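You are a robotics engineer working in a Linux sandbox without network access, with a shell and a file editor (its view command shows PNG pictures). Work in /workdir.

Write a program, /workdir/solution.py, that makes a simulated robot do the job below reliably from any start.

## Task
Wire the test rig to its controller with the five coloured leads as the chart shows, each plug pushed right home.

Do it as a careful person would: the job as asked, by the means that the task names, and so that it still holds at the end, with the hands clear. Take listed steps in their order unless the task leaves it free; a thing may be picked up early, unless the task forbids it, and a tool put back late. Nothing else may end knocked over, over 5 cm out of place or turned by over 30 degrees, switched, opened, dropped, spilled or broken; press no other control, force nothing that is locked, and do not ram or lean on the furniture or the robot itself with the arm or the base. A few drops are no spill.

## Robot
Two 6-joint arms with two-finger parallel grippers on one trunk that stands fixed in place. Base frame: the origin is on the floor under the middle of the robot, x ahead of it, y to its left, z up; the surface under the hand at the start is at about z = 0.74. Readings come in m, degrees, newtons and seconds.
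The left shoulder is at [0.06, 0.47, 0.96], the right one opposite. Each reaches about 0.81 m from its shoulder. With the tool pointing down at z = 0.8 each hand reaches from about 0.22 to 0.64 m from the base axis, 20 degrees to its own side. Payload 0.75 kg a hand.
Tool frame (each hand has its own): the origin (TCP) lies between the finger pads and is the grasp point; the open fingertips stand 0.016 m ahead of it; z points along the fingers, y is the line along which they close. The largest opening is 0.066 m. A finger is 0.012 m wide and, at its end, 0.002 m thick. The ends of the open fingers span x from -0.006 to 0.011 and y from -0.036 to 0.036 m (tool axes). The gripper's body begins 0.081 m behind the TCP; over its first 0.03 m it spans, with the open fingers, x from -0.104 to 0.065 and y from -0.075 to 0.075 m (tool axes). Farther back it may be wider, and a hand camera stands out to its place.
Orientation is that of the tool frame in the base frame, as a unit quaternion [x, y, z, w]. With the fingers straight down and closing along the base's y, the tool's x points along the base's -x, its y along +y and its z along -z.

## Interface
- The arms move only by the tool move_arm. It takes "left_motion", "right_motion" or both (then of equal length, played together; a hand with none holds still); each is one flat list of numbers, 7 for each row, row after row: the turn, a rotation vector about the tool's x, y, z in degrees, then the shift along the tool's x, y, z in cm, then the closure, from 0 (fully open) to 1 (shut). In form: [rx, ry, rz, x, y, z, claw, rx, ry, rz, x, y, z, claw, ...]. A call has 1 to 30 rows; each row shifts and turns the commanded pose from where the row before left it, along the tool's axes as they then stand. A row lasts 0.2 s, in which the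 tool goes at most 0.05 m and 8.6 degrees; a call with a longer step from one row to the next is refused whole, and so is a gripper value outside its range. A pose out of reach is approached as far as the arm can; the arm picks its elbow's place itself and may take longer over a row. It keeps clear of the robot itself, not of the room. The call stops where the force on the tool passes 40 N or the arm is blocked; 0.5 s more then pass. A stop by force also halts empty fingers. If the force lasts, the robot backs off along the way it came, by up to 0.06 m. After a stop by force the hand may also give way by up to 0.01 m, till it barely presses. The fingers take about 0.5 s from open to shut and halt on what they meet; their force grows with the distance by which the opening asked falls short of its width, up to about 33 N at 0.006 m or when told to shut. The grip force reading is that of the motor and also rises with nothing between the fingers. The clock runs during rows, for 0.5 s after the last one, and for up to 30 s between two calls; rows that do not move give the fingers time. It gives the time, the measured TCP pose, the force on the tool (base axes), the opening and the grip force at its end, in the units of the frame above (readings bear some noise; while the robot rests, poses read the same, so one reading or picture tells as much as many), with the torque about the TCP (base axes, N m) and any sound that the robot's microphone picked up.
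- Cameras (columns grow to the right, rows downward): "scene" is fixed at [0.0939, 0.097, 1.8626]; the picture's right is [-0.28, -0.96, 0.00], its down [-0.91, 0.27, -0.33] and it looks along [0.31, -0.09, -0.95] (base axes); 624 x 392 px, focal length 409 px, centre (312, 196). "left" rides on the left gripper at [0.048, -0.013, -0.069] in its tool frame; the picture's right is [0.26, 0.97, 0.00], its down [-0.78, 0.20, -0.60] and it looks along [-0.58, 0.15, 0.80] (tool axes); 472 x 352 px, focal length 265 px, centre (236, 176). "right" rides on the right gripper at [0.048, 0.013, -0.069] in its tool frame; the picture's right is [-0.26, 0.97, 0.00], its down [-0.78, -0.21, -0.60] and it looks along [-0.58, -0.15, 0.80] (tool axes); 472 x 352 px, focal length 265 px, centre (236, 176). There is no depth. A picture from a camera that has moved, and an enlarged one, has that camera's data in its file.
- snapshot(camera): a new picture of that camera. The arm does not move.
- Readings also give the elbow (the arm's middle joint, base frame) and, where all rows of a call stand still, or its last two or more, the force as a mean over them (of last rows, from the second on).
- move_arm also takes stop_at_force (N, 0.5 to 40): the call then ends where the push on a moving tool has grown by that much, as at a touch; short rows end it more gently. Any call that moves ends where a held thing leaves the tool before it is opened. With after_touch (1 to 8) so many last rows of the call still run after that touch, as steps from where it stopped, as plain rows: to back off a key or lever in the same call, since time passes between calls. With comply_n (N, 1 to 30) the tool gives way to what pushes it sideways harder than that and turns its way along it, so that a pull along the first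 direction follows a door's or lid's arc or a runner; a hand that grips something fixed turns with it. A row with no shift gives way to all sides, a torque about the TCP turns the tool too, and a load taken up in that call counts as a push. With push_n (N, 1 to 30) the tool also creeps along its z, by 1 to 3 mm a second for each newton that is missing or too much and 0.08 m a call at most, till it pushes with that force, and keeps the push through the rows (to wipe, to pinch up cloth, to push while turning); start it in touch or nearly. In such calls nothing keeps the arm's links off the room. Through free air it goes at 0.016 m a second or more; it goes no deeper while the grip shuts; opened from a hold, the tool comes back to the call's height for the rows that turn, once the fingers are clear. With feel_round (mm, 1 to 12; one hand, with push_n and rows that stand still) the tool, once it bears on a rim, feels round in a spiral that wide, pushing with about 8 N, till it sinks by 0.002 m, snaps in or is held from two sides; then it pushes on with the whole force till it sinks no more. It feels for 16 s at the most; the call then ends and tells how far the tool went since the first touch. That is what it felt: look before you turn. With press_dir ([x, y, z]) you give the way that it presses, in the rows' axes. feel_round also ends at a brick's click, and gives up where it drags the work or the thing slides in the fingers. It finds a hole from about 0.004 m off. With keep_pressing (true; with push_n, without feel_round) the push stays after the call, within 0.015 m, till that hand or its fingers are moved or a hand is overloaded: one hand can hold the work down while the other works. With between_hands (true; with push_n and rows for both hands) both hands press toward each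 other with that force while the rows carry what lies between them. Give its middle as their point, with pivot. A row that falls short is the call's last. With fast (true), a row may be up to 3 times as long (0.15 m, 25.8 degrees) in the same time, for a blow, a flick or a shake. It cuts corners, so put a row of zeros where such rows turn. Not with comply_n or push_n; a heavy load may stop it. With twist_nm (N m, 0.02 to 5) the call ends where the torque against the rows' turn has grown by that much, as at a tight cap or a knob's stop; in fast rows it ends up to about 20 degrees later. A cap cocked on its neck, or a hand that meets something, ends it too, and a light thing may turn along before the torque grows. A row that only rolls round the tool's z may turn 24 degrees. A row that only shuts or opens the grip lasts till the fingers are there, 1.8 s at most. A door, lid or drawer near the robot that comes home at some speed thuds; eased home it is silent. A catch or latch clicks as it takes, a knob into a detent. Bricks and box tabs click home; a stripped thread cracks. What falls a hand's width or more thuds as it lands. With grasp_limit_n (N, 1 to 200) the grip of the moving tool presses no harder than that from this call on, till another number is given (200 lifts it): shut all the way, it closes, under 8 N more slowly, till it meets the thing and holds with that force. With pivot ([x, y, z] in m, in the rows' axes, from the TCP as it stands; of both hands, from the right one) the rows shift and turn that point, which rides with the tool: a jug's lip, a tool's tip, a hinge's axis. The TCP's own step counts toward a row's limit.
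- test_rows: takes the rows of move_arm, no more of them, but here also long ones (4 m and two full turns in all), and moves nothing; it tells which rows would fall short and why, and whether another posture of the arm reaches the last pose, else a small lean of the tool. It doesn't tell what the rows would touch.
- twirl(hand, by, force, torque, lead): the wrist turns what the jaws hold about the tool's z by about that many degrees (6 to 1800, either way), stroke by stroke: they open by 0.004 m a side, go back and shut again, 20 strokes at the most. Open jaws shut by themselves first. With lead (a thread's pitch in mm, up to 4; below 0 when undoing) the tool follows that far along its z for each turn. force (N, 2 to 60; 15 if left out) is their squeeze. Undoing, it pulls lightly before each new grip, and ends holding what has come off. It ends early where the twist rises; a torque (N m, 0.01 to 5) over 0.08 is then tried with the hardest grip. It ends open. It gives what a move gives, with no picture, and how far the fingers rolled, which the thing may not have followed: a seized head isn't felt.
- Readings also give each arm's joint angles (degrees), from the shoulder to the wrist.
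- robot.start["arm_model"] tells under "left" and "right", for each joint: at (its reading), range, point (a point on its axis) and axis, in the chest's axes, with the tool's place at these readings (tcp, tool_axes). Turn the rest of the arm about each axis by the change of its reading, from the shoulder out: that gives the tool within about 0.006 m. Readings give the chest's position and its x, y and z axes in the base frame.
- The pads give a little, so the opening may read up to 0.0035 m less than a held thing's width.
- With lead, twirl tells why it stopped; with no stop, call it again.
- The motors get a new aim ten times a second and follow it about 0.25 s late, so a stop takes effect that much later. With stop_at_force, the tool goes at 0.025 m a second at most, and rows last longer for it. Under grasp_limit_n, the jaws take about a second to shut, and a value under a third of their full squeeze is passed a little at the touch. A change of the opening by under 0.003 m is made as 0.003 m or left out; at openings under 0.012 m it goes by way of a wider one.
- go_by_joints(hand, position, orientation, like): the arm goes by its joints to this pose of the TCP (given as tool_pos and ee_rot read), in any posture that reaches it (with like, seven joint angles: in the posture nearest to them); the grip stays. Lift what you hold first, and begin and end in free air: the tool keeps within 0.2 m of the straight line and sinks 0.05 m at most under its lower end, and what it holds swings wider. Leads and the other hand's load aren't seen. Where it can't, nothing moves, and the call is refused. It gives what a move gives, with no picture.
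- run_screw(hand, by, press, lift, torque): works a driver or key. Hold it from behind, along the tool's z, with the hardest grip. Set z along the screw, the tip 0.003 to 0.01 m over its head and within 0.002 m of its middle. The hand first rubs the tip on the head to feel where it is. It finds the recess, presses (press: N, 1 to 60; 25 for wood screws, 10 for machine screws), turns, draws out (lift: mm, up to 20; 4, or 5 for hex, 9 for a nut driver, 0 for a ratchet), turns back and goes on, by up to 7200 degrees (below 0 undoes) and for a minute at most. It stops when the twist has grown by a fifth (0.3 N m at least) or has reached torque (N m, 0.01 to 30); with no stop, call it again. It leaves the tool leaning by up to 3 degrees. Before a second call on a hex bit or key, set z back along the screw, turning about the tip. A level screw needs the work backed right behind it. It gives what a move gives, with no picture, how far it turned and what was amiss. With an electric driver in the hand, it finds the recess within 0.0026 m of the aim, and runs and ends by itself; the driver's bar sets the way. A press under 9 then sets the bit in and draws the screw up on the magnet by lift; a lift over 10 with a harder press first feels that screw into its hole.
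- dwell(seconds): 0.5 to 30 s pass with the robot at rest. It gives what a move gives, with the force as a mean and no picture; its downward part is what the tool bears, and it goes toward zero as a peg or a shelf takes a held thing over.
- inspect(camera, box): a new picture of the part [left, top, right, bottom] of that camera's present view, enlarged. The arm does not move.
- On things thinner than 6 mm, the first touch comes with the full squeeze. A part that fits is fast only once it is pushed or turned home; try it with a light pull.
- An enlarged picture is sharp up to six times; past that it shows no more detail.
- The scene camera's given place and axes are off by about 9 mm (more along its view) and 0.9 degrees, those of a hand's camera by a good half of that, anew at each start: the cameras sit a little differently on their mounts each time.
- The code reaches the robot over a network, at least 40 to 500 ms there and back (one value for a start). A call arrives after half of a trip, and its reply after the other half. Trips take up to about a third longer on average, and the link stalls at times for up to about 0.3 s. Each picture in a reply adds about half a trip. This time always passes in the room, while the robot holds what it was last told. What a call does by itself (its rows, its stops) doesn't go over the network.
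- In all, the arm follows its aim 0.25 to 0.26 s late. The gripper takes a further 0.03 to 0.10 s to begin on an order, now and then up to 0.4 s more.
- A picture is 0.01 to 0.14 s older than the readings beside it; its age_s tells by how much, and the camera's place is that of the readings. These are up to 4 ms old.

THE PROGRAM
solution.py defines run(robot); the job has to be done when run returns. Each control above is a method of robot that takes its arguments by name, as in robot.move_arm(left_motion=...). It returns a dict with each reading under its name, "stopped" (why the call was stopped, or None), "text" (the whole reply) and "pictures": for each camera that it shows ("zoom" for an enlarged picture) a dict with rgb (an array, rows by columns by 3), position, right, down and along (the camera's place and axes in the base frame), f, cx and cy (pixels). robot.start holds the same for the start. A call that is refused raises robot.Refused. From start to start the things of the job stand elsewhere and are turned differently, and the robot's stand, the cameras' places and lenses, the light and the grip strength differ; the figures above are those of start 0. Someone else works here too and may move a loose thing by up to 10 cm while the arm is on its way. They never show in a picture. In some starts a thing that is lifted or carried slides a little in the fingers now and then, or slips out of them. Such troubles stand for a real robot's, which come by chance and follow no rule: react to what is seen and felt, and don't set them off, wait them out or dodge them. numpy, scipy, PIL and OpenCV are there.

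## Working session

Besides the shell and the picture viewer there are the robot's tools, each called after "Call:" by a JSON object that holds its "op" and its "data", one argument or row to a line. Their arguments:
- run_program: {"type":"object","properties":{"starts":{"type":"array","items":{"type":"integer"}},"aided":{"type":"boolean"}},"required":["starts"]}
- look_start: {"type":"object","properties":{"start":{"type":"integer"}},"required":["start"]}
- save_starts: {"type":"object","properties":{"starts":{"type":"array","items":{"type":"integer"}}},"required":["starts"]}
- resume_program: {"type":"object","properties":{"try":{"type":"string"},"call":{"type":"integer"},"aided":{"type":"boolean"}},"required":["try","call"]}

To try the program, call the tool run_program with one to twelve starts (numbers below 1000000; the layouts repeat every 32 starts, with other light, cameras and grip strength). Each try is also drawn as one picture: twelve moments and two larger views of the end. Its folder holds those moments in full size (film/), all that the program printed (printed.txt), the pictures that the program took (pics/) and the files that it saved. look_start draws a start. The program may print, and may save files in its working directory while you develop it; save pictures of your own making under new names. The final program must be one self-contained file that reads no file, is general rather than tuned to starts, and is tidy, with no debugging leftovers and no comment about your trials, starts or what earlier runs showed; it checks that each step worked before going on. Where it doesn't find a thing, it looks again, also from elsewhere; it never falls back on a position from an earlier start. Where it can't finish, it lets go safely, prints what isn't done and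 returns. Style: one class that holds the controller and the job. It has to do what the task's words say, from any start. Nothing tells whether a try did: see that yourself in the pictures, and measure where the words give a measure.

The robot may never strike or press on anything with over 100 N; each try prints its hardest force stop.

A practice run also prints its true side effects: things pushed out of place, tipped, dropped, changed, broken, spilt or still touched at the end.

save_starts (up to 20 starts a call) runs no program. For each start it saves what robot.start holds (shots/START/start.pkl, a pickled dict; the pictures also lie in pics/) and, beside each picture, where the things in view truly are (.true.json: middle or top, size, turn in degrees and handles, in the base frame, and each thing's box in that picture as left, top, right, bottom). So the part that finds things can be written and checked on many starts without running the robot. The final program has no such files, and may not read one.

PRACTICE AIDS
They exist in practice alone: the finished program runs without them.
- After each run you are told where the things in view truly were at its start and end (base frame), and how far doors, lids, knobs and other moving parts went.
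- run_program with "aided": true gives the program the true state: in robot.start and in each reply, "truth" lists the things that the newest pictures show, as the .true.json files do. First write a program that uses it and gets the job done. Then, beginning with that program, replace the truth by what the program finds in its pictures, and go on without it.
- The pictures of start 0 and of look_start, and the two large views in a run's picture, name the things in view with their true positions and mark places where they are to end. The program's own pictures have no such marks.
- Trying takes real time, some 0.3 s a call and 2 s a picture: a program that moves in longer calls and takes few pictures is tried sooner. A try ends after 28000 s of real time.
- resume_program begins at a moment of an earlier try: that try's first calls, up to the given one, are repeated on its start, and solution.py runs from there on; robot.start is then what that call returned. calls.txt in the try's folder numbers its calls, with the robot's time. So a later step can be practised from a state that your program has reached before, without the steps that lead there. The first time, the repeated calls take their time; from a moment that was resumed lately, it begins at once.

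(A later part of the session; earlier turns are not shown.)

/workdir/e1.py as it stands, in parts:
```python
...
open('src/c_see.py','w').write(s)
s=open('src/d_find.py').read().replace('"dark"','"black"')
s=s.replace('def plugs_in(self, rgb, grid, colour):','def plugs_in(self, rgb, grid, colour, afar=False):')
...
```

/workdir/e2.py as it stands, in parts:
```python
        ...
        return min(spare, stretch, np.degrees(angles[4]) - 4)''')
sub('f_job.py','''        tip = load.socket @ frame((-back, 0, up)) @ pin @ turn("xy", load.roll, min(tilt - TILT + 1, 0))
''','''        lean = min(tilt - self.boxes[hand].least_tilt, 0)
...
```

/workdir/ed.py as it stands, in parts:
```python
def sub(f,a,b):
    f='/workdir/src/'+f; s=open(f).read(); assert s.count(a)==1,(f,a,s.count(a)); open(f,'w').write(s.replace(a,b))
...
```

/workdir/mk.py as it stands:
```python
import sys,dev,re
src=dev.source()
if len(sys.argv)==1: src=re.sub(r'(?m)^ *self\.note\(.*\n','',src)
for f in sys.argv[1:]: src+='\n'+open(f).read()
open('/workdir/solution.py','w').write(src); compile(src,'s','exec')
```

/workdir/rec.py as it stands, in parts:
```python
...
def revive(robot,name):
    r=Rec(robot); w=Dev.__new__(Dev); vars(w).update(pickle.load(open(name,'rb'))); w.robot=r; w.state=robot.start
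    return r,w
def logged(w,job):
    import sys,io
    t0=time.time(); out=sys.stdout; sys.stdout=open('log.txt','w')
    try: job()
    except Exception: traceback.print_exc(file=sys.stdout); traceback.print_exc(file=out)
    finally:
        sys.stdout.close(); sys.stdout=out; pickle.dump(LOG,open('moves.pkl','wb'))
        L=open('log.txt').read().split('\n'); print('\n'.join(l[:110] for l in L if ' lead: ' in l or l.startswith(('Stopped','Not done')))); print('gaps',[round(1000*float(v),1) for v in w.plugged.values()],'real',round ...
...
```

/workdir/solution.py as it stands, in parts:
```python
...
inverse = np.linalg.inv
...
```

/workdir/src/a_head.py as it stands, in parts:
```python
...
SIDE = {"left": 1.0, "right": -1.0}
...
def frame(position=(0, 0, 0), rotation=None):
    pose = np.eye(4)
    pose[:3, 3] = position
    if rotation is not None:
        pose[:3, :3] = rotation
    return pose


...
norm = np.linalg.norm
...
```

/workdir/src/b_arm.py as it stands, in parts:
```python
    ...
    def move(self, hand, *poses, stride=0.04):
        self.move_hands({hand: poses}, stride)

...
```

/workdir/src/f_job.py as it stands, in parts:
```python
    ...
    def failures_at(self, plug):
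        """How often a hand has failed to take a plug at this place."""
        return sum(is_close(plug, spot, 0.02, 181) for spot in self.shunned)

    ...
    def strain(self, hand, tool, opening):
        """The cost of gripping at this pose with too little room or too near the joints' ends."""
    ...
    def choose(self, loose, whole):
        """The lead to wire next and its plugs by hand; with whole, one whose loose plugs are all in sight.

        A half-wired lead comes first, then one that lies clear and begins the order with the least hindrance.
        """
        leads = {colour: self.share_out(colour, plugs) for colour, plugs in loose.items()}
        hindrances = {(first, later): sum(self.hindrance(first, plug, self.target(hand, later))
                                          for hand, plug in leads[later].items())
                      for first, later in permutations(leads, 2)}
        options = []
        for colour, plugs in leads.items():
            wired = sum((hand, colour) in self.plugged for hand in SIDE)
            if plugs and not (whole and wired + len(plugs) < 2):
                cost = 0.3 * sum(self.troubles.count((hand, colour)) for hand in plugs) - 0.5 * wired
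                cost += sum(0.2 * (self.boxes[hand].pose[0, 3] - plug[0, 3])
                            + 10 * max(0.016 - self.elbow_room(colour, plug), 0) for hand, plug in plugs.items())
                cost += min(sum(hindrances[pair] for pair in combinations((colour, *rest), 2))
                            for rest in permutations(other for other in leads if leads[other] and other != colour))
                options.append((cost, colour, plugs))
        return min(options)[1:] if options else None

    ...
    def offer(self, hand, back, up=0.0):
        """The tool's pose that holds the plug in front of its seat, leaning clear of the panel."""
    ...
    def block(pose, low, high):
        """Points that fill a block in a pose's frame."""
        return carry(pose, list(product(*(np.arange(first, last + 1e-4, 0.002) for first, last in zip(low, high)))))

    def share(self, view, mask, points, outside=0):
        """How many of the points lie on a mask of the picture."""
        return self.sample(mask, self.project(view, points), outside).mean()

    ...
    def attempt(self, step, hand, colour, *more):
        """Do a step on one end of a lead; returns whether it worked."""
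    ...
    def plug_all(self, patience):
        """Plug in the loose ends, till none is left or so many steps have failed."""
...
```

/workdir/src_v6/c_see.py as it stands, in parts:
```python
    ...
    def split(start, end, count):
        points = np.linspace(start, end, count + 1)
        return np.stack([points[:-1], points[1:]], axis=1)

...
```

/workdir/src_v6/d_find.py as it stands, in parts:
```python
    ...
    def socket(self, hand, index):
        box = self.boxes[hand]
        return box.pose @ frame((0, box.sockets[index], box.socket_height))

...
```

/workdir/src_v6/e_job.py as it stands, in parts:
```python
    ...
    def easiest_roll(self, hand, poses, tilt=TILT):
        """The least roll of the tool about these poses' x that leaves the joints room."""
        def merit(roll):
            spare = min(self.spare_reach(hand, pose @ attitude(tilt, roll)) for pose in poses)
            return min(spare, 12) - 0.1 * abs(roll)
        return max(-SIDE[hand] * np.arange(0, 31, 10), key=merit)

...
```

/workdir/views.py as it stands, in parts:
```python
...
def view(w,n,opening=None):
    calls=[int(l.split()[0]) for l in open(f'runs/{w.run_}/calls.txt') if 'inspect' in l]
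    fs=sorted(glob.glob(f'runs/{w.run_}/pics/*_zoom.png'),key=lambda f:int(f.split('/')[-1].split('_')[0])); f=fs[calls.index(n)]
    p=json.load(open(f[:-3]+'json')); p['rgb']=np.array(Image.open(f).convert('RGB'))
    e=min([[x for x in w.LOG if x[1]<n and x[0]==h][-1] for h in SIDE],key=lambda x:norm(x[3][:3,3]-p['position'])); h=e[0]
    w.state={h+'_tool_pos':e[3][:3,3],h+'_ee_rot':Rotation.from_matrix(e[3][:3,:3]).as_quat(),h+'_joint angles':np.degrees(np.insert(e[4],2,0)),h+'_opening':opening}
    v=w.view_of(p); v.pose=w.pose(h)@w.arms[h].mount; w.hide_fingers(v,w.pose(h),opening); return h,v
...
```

View /workdir/v/m.png

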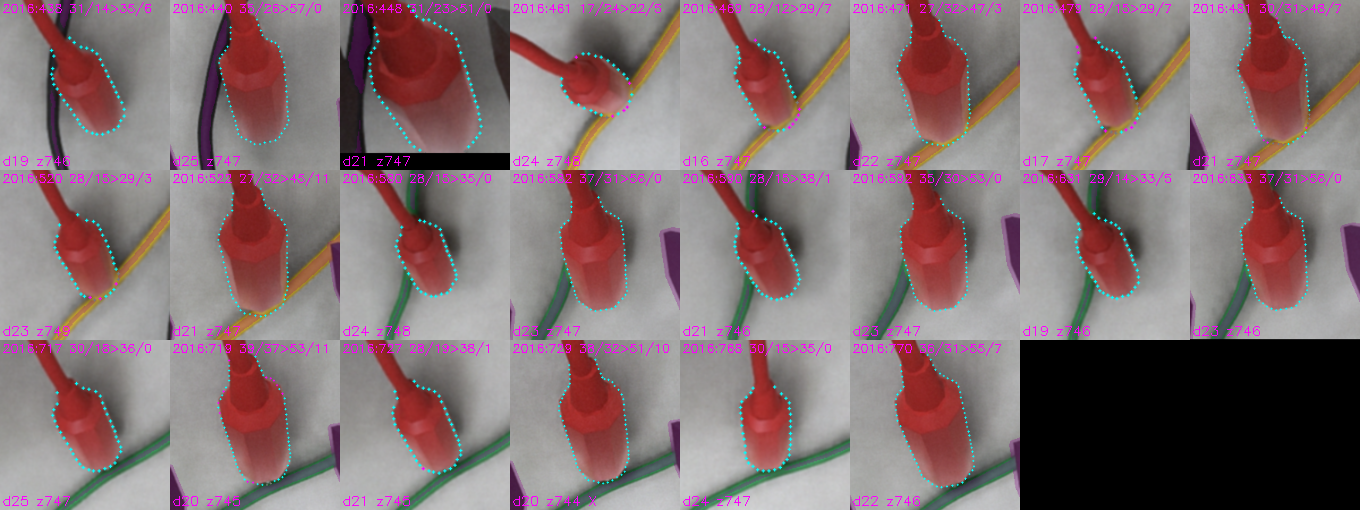

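View /workdir/v/m2.png

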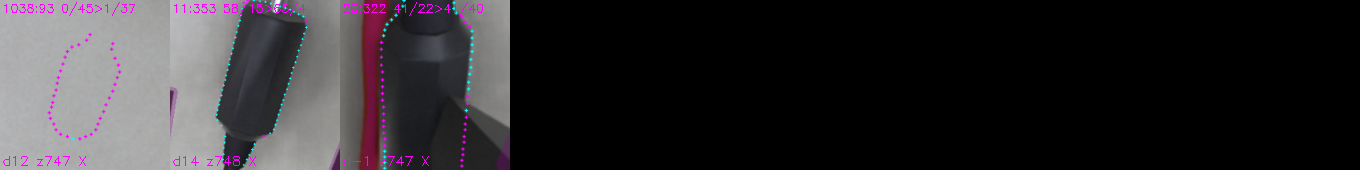

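```bash
cd /workdir && ls runs/032_start2016/w*.pkl runs/032_start2019/i*.pkl runs/032_start2022/i*.pkl runs/032_start2015/i*.pkl | tr '\n' ' '; cat > x11.py <<'EOF'
def run(robot):
    C=[('032_start2019','i186','right','red'),('032_start2022','i312','right','red'),('032_start2016','i381','right','red'),('032_start2016','w432','right','red'),('032_start2015','i195','left','red'),('032_start2016','i085','right','black')]
    def d(c):
        L=pickle.load(open(f'/workdir/runs/{c[0]}/moves.pkl','rb'))
        return sum(norm([x for x in L if x[0]==h and x[1]<=int(c[1][1:])][-1][3][:3,3]-robot.start[h+'_tool_pos']) for h in SIDE)
    c=min(C,key=d); r,w=revive(robot,f'/workdir/runs/{c[0]}/{c[1]}.pkl'); hand,colour=c[2:]; print(c,d(c))
    w.boxes['left'].least_tilt=24;w.boxes['right'].least_tilt=18
    def job():
        if c[1][0]=='w': w.troubles=[]; w.plug_all(4); return
        load=w.arms[hand].load; load.roll=w.easiest_roll(hand,[load.socket@frame((-b,0,.008)) for b in(.005,.06)])
        w.move(hand,w.offer(hand,.05),stride=.02); w.attempt(w.plug_in,hand,colour)
    logged(w,job)
    print('\n'.join(' '.join(l.split())[:100] for l in open('log.txt') if any(k in l for k in('inhand','press','seat','STOP','plan','gripp','spot'))))
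EOF
python3 mk.py rec.py x11.py
```

```text
runs/032_start2015/i069.pkl runs/032_start2015/i083.pkl runs/032_start2015/i127.pkl runs/032_start2015/i144.pkl runs/032_start2015/i195.pkl runs/032_start2015/i231.pkl runs/032_start2015/i307.pkl runs/032_start2015/i324.pkl runs/032_start2015/i412.pkl runs/032_start2015/i429.pkl runs/032_start2016/w021.pkl runs/032_start2016/w043.pkl runs/032_start2016/w1004.pkl runs/032_start2016/w1007.pkl runs/032_start2016/w1045.pkl runs/032_start2016/w1048.pkl runs/032_start2016/w128.pkl runs/032_start2016/w189.pkl runs/032_start2016/w246.pkl runs/032_start2016/w328.pkl runs/032_start2016/w432.pkl runs/032_start2016/w463.pkl runs/032_start2016/w473.pkl runs/032_start2016/w483.pkl runs/032_start2016/w486.pkl runs/032_start2016/w524.pkl runs/032_start2016/w527.pkl runs/032_start2016/w574.pkl runs/032_start2016/w584.pkl runs/032_start2016/w594.pkl runs/032_start2016/w597.pkl runs/032_start2016/w662.pkl runs/032_start2016/w665.pkl runs/032_start2016/w711.pkl runs/032_start2016/w721.pkl runs/032_start2016/w731.pkl runs/032_start2016/w734.pkl runs/032_start2016/w772.pkl runs/032_start2016/w775.pkl runs/032_start2016/w813.pkl runs/032_start2016/w816.pkl runs/032_start2016/w854.pkl runs/032_start2016/w857.pkl runs/032_start2016/w922.pkl runs/032_start2016/w925.pkl runs/032_start2016/w963.pkl runs/032_start2016/w966.pkl runs/032_start2019/i053.pkl runs/032_start2019/i068.pkl runs/032_start2019/i109.pkl runs/032_start2019/i126.pkl runs/032_start2019/i169.pkl runs/032_start2019/i186.pkl runs/032_start2019/i249.pkl runs/032_start2019/i290.pkl runs/032_start2019/i305.pkl runs/032_start2019/i346.pkl runs/032_start2019/i361.pkl runs/032_start2022/i042.pkl runs/032_start2022/i059.pkl runs/032_start2022/i142.pkl runs/032_start2022/i159.pkl runs/032_start2022/i241.pkl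 runs/032_start2022/i256.pkl runs/032_start2022/i298.pkl runs/032_start2022/i312.pkl runs/032_start2022/i379.pkl runs/032_start2022/i417.pkl runs/032_start2022/i431.pkl 
```

Call:
{"op": "resume_program", "data": {
  "try": "032_start2019",
  "call": 186
}}

```text
start 2019: the program ran to its end; ended at 308 s after 17 calls; force stops 4, the hardest at 40 N; side effects: none; picture: runs/033_start2019/film.png
truly, at the start (base frame, m): red lead middle [0.394, -0.045, 0.743]; red plug middle [0.387, 0.305, 0.748], turned 2.0 degrees; red plug middle [0.399, -0.396, 0.748], turned 2.0 degrees; black lead middle [0.283, 0.025, 0.743]; black plug middle [0.265, 0.351, 0.748], turned 4.0 degrees; black plug middle [0.301, -0.301, 0.748], turned 4.0 degrees; yellow lead middle [0.477, 0.039, 0.744]; yellow plug middle [0.514, 0.354, 0.748], turned -3.0 degrees; yellow plug middle [0.442, -0.27, 0.748], turned 13.0 degrees; green lead middle [0.338, 0.061, 0.743]; green plug middle [0.331, 0.421, 0.748], turned 2.0 degrees; green plug middle [0.346, -0.3, 0.748], turned 2.0 degrees; blue lead middle [0.452, -0.018, 0.743]; blue plug middle [0.439, 0.318, 0.748], turned 5.0 degrees; blue plug middle [0.481, -0.352, 0.748], turned 5.0 degrees
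truly, at the end (base frame, m): red lead middle [0.384, 0.19, 0.762]; red plug middle [0.531, 0.41, 0.79], turned -89.0 degrees; red plug middle [0.531, -0.035, 0.79], turned -89.0 degrees; black lead middle [0.281, 0.025, 0.743]; black plug middle [0.265, 0.351, 0.748], turned 4.0 degrees; black plug middle [0.3, -0.301, 0.748], turned 121.0 degrees; yellow lead middle [0.426, 0.012, 0.76]; yellow plug middle [0.529, 0.255, 0.791], turned 97.0 degrees; green lead middle [0.315, 0.062, 0.743]; green plug middle [0.332, 0.421, 0.748], turned 175.0 degrees; green plug middle [0.346, -0.293, 0.748], turned 23.0 degrees; blue lead middle [0.434, -0.025, 0.757]; blue plug middle [0.529, 0.105, 0.79], turned -97.0 degrees; blue plug middle [0.529, -0.175, 0.791], turned 83.0 degrees
('032_start2019', 'i186', 'right', 'red') 0.003213712890425173

gaps [0.2, 0.5, 0.0, 0.2, 0.9, 0.7] real 32
[4] inhand [-12.2 -0.2 17.2] 21.3 20.0 0.0101
[7] press 2 [-17.4 0. -0.5] [-14.8, -13.2, 3.9]
[8] press 6 [-10.7 1.1 -0.3] [-16.9, -12.6, 1.2]
[9] press 9 [-7.4 0.9 -0.1] [-18.4, -9.8, 0.9]
[10] press 12 [-4.8 1.1 -0.3] [-26.5, -14.7, 1.2]
[11] press 14 [-1. 0.8 -0.2] [-25.6, -10.7, -0.5]
[12] press 16 [ 0.6 1. -0.3] [-23.9, -8.4, 0.7]
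STOP 13 stopped in row 2 (right hand): the force on the tool passed its limit at 40 N (the readings 
[17] seat right red 0.7
```

Call:
{"op": "resume_program", "data": {
  "try": "032_start2022",
  "call": 312
}}

```text
start 2022: the program ran to its end; ended at 404 s after 16 calls; force stops 6, the hardest at 40 N; side effects: none; picture: runs/034_start2022/film.png
truly, at the start (base frame, m): red lead middle [0.311, -0.066, 0.743]; red plug middle [0.306, 0.284, 0.748], turned 2.0 degrees; red plug middle [0.315, -0.417, 0.748], turned 2.0 degrees; black lead middle [0.282, -0.011, 0.743]; black plug middle [0.268, 0.315, 0.748], turned 3.0 degrees; black plug middle [0.296, -0.338, 0.748], turned 3.0 degrees; yellow lead middle [0.433, -0.08, 0.744]; yellow plug middle [0.522, 0.225, 0.748], turned 145.0 degrees; yellow plug middle [0.385, -0.4, 0.748], turned -7.0 degrees; green lead middle [0.378, 0.095, 0.743]; green plug middle [0.404, 0.454, 0.748], turned -3.0 degrees; green plug middle [0.354, -0.265, 0.748], turned -3.0 degrees; blue lead middle [0.469, 0.129, 0.743]; blue plug middle [0.506, 0.463, 0.748], turned -5.0 degrees; blue plug middle [0.432, -0.206, 0.748], turned -5.0 degrees
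truly, at the end (base frame, m): red lead middle [0.386, 0.19, 0.758]; red plug middle [0.531, 0.41, 0.79], turned -88.0 degrees; red plug middle [0.531, -0.035, 0.79], turned -89.0 degrees; black lead middle [0.257, -0.005, 0.743]; black plug middle [0.27, 0.319, 0.748], turned 150.0 degrees; black plug middle [0.296, -0.328, 0.748], turned 135.0 degrees; yellow lead middle [0.431, 0.014, 0.76]; yellow plug middle [0.529, 0.255, 0.79], turned 89.0 degrees; green lead middle [0.387, -0.056, 0.757]; green plug middle [0.529, 0.18, 0.79], turned -89.0 degrees; green plug middle [0.529, -0.295, 0.79], turned 79.0 degrees; blue lead middle [0.46, 0.02, 0.759]; blue plug middle [0.529, 0.105, 0.79], turned -103.0 degrees; blue plug middle [0.529, -0.175, 0.79], turned -23.0 degrees
('032_start2022', 'i312', 'right', 'red') 0.0027767467545127163

gaps [0.6, -0.0, 0.2, -0.1, 0.4, 0.2, 0.3, 0.6] real 27
[3] inhand [-14.4 -0.5 18.2] 19.0 20.0 0.0114
[6] press 2 [-15.9 0.8 0.9] [-14.2, -13.6, 2.4]
[7] press 6 [-10.9 1.2 -0.6] [-18.4, -13.7, 1.1]
[8] press 9 [-8.9 1.2 -0.5] [-21.8, -13.3, 0.3]
[9] press 12 [-5.3 1.1 -0.8] [-24.8, -14.4, -1.9]
[10] press 14 [-3.5 1.1 -0.7] [-30.4, -14.6, 0.0]
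[11] press 16 [0.8 1.1 0.1] [-26.5, -10.4, -0.5]
STOP 12 stopped in row 2 (right hand): the force on the tool passed its limit at 40 N (the readings 
[16] seat right red 0.6
```

Call:
{"op": "resume_program", "data": {
  "try": "032_start2016",
  "call": 432
}}

```text
start 2016: the program ran to its end; ended at 744 s after 100 calls; force stops 13, the hardest at 40 N; side effects: none; picture: runs/035_start2016/film.png
truly, at the start (base frame, m): red lead middle [0.388, 0.094, 0.743]; red plug middle [0.4, 0.445, 0.748], turned -1.0 degrees; red plug middle [0.376, -0.256, 0.748], turned -1.0 degrees; black lead middle [0.284, -0.011, 0.743]; black plug middle [0.303, 0.315, 0.748], turned -2.0 degrees; black plug middle [0.265, -0.337, 0.748], turned -2.0 degrees; yellow lead middle [0.448, -0.063, 0.745]; yellow plug middle [0.45, 0.261, 0.748], turned 2.0 degrees; yellow plug middle [0.445, -0.387, 0.748], turned 179.0 degrees; green lead middle [0.367, -0.096, 0.743]; green plug middle [0.363, 0.264, 0.748], turned 2.0 degrees; green plug middle [0.374, -0.456, 0.748], turned 2.0 degrees; blue lead middle [0.451, -0.089, 0.743]; blue plug middle [0.49, 0.245, 0.748], turned -6.0 degrees; blue plug middle [0.407, -0.421, 0.748], turned 177.0 degrees
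truly, at the end (base frame, m): red lead middle [0.407, 0.166, 0.756]; red plug middle [0.531, 0.41, 0.79], turned -89.0 degrees; red plug middle [0.531, -0.035, 0.79], turned -88.0 degrees; black lead middle [0.411, 0.132, 0.756]; black plug middle [0.531, 0.345, 0.79], turned 30.0 degrees; black plug middle [0.531, -0.095, 0.79], turned 112.0 degrees; yellow lead middle [0.425, 0.01, 0.758]; yellow plug middle [0.529, 0.255, 0.79], turned -104.0 degrees; yellow plug middle [0.529, -0.235, 0.79], turned -106.0 degrees; green lead middle [0.388, -0.052, 0.756]; green plug middle [0.529, 0.18, 0.79], turned -67.0 degrees; green plug middle [0.529, -0.295, 0.79], turned 137.0 degrees; blue lead middle [0.46, -0.029, 0.76]; blue plug middle [0.529, 0.105, 0.791], turned 103.0 degrees; blue plug middle [0.529, -0.175, 0.79], turned -90.0 degrees
('032_start2016', 'w432', 'right', 'red') 0.0005741657386773663
right hand, red lead: stopped in row 5 (right hand): the held thing left the tool; the commanded pose is now t
gaps [-0.3, 0.1, 0.3, 0.5, -0.0, 0.1, -0.1, 0.1, 0.5, 0.7] real 222
[6] plan right (0.016, 0, 25.0, 0, 0.024, 0.004) False 55.9 0.0146
[20] gripped right 0.0138
STOP 21 stopped in row 5 (right hand): the held thing left the tool; the commanded pose is now the m
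[33] plan right (0.024, 0, 25.0, 0, 0.024, 0.0005) False 34.5 0.006
[42] gripped right 0.0146
[42] spot right [383.7 -65. 747.4] -50
[50] plan right (0.016, 0, 25.0, 0, 0.024, 0.0005) True 0.0 0.0407
[65] gripped right 0.0145
[71] inhand [-11.3 -0.3 21.9] 28.3 30.0 0.0108
[74] press 2 [-18.6 0.2 -0.1] [-11.2, -10.0, 4.6]
[75] press 6 [-11. 1.3 1.5] [-18.1, -13.7, 4.3]
[76] press 9 [-8.8 0.9 -1. ] [-17.5, -12.3, 1.4]
[77] press 12 [-6.6 0.7 -0.8] [-23.2, -12.3, -0.3]
[78] press 14 [-3.9 0.2 -0.2] [-31.4, -15.7, 1.0]
STOP 79 stopped in row 2 (right hand): the force on the tool passed its limit at 40 N (the readings 
[83] seat right red 7.6
[89] press 2 [-6.6 -1.1 1.9] [-14.1, -11.7, 4.0]
[90] press 6 [-5.8 -0.5 1.8] [-18.6, -13.4, 5.1]
[91] press 9 [-4.4 -0.4 1.8] [-23.5, -12.5, 5.6]
[92] press 12 [-3.4 -0.3 1.7] [-25.7, -11.8, 5.2]
[93] press 30 [ 0.5 -0.5 1.3] [-23.6, -9.0, 1.1]
STOP 94 stopped in row 3 (right hand): the force on the tool passed its limit at 40 N (the readings 
[98] seat right red 0.7
```

Call:
{"op": "resume_program", "data": {
  "try": "032_start2015",
  "call": 195
}}

```text
start 2015: the program ran to its end; ended at 300 s after 17 calls; force stops 2, the hardest at 40 N; side effects: rig red lead b is still touched; picture: runs/036_start2015/film.png
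truly, at the start (base frame, m): red lead middle [0.325, -0.042, 0.743]; red plug middle [0.329, 0.309, 0.748], turned 0.0 degrees; red plug middle [0.32, -0.392, 0.748], turned 0.0 degrees; black lead middle [0.232, -0.034, 0.743]; black plug middle [0.244, 0.292, 0.748], turned -1.0 degrees; black plug middle [0.219, -0.36, 0.748], turned -1.0 degrees; yellow lead middle [0.429, -0.135, 0.743]; yellow plug middle [0.422, 0.189, 0.748], turned 2.0 degrees; yellow plug middle [0.437, -0.46, 0.748], turned 2.0 degrees; green lead middle [0.305, 0.037, 0.743]; green plug middle [0.31, 0.397, 0.748], turned 1.0 degrees; green plug middle [0.302, -0.324, 0.748], turned 0.0 degrees; blue lead middle [0.292, -0.11, 0.744]; blue plug middle [0.395, 0.194, 0.748], turned -45.0 degrees; blue plug middle [0.264, -0.443, 0.748], turned -2.0 degrees
truly, at the end (base frame, m): red lead middle [0.329, 0.109, 0.758]; red plug middle [0.481, 0.36, 0.79], turned -94.0 degrees; red plug middle [0.436, -0.089, 0.785], turned 118.0 degrees; black lead middle [0.207, -0.028, 0.743]; black plug middle [0.244, 0.292, 0.748], turned -2.0 degrees; black plug middle [0.219, -0.351, 0.748], turned 165.0 degrees; yellow lead middle [0.377, -0.042, 0.759]; yellow plug middle [0.479, 0.205, 0.79], turned 100.0 degrees; yellow plug middle [0.479, -0.285, 0.79], turned 90.0 degrees; green lead middle [0.276, 0.042, 0.743]; green plug middle [0.311, 0.397, 0.748], turned 171.0 degrees; green plug middle [0.299, -0.306, 0.748], turned -169.0 degrees; blue lead middle [0.33, -0.038, 0.761]; blue plug middle [0.479, 0.055, 0.79], turned -88.0 degrees; blue plug middle [0.479, -0.225, 0.79], turned -82.0 degrees
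('032_start2015', 'i195', 'left', 'red') 0.00045604779323155467

gaps [0.9, 0.1, 0.4, 0.4, 0.1] real 45
[3] inhand [-13.1 0.3 17.5] 20.5 -0.0 0.004
[6] press 2 [-18.1 0.5 -0.1] [-5.0, 1.1, 4.4]
[7] press 6 [-11.5 0.4 -1.3] [-11.7, 3.7, 2.5]
[8] press 9 [-9.7 0.5 -1.2] [-14.9, 1.6, 1.5]
[9] press 12 [-7. 0.4 -0.7] [-21.9, 3.2, 1.0]
[10] press 14 [-5.6 -0. -0.6] [-34.2, 6.0, 2.9]
[11] press 16 [-5.1 0.1 -0.6] [-33.3, 4.6, 6.1]
[12] press 18 [0.2 0.1 2. ] [-26.3, 5.3, 0.2]
STOP 13 stopped in row 2 (left hand): the force on the tool passed its limit at 40 N (the readings a
[17] seat left red 0.1
```

```bash
cd /workdir && python3 mk.py && awk 'length>120{print FILENAME":"FNR": "length}' solution.py; grep -n '.\{121,\}' solution.py; python3 -m pyflakes solution.py 2>&1 | head; python3 - <<'EOF'
import re,ast
s=open('/workdir/solution.py').read()
t=ast.parse(s)
names=[n.id for x in t.body if isinstance(x,ast.Assign) for tg in x.targets for n in ast.walk(tg) if isinstance(n,ast.Name)]
names+=[x.name for x in ast.walk(t) if isinstance(x,ast.FunctionDef)]+[a.name for x in t.body if isinstance(x,(ast.Import,ast.ImportFrom)) for a in x.names]
print([n for n in names if len(re.findall(r'\b'+re.escape(n)+r'\b',s))<2], len(s.split('\n')))
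EOF
```

```text
solution.py:582: 123
solution.py:770: 122
solution.py:954: 129
solution.py:964: 129
solution.py:1045: 122
solution.py:1212: 123
582:            if not (0.9 < np.ptp(across) / box.width < 1.2 and 0.85 < lid.sum() * cell ** 2 / box.width / box.depth < 1.3):
770:            loose[colour] = sorted((plug for plug in plugs if self.failures_at(plug) < 2 + closely), key=self.failures_at)
954:            for new_x, inward in product(np.arange(max(0.275, front - 0.24), front - 0.08, 0.008), np.arange(-0.04, 0.1, 0.015)):
964:                cost += 0.01 * self.strain(hand, spot @ firm, 0.024) + 0.02 * self.strain(hand, spot @ inverse(load.pose), 0.026)
1045:        return plug, self.share(view, view.others, self.block(plug, (-0.04, -0.012, 0.004), (0.012, 0.012, 0.018))) > 0.01
1212:        self.move(hand, *(frame(share * pull + (0, 0, up)) @ tool for share, up in ((0.1, 0.05), (0.9, 0.05), (1, 0.012))),
python3.13: No module named pyflakes
['__init__', 'numpy'] 1448
```

```bash
cd /workdir && cat > e3.py <<'EOF'
from ed import *
sub('d_find.py','''            if not (0.9 < np.ptp(across) / box.width < 1.2 and 0.85 < lid.sum() * cell ** 2 / box.width / box.depth < 1.3):
''','''            area = lid.sum() * cell ** 2
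            if not (0.9 < np.ptp(across) / box.width < 1.2 and 0.85 < area / (box.width * box.depth) < 1.3):
''')
sub('f_job.py','''            loose[colour] = sorted((plug for plug in plugs if self.failures_at(plug) < 2 + closely), key=self.failures_at)
''','''            hopeful = [plug for plug in plugs if self.failures_at(plug) < 2 + closely]
            loose[colour] = sorted(hopeful, key=self.failures_at)
''')
sub('f_job.py','''        options = []
        for outward in {''','''        options, depths = [], np.arange(max(0.275, front - 0.24), front - 0.08, 0.008)
        for outward in {''')
sub('f_job.py','''product(np.arange(max(0.275, front - 0.24), front - 0.08, 0.008), np.arange(-0.04, 0.1, 0.015))''','''product(depths, np.arange(-0.04, 0.1, 0.015))''')
sub('f_job.py','''                cost += 0.01 * self.strain(hand, spot @ firm, 0.024) + 0.02 * self.strain(hand, spot @ inverse(load.pose), 0.026)
''','''                cost += (0.01 * self.strain(hand, spot @ firm, 0.024)
                         + 0.02 * self.strain(hand, spot @ inverse(load.pose), 0.026))
''')
sub('f_job.py','''        return plug, self.share(view, view.others, self.block(plug, (-0.04, -0.012, 0.004), (0.012, 0.012, 0.018))) > 0.01
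''','''        surroundings = self.block(plug, (-0.04, -0.012, 0.004), (0.012, 0.012, 0.018))
        return plug, self.share(view, view.others, surroundings) > 0.01
''')
sub('f_job.py','''        self.move(hand, *(frame(share * pull + (0, 0, up)) @ tool for share, up in ((0.1, 0.05), (0.9, 0.05), (1, 0.012))),
                  stride=0.015)
''','''        way = [frame(share * pull + (0, 0, up)) @ tool for share, up in ((0.1, 0.05), (0.9, 0.05), (1, 0.012))]
        self.move(hand, *way, stride=0.015)
''')
EOF
python3 e3.py && python3 mk.py && grep -n '.\{121,\}' solution.py; python3 mock.py 4 7 9 12 2>&1 | cut -c1-200; python3 mk.py rec.py
```

```text
4 0.495 -0.17 t 326 calls 211 cpu 4 blu yel red gre bla [('r', 'blue', (0, 10, 24), 46.0), ('spot', [0.41, -0.27], -60)] 
7 0.545 -0.12 t 331 calls 211 cpu 4 blu yel red gre bla [('r', 'green', (0, -10, 24), 52.0), ('spot', [0.46, -0.17], -60)] 
    BAD ('right', 'lay', 'room', np.float64(1.6), [0.481, -0.157, 0.775])
9 0.545 -0.17 t 345 calls 221 cpu 9 yel red blu gre bla [('r', 'yellow', (10, 25.0, 24), 60.5), ('spot', [0.46, -0.26], -88), ('r', 'red', (10, 10, 32), 64.0), ('spot', [0.46, -0.17], -60)] 
12 0.495 -0.17 t 353 calls 231 cpu 9 blu red yel gre bla [('r', 'yellow', (10, 25.0, 24), 60.5), ('spot', [0.41, -0.26], -83), ('l', 'black', (0, 10, 24), 46.0), ('spot', [0.28, 0.32], 90), ('r', 'bla
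```

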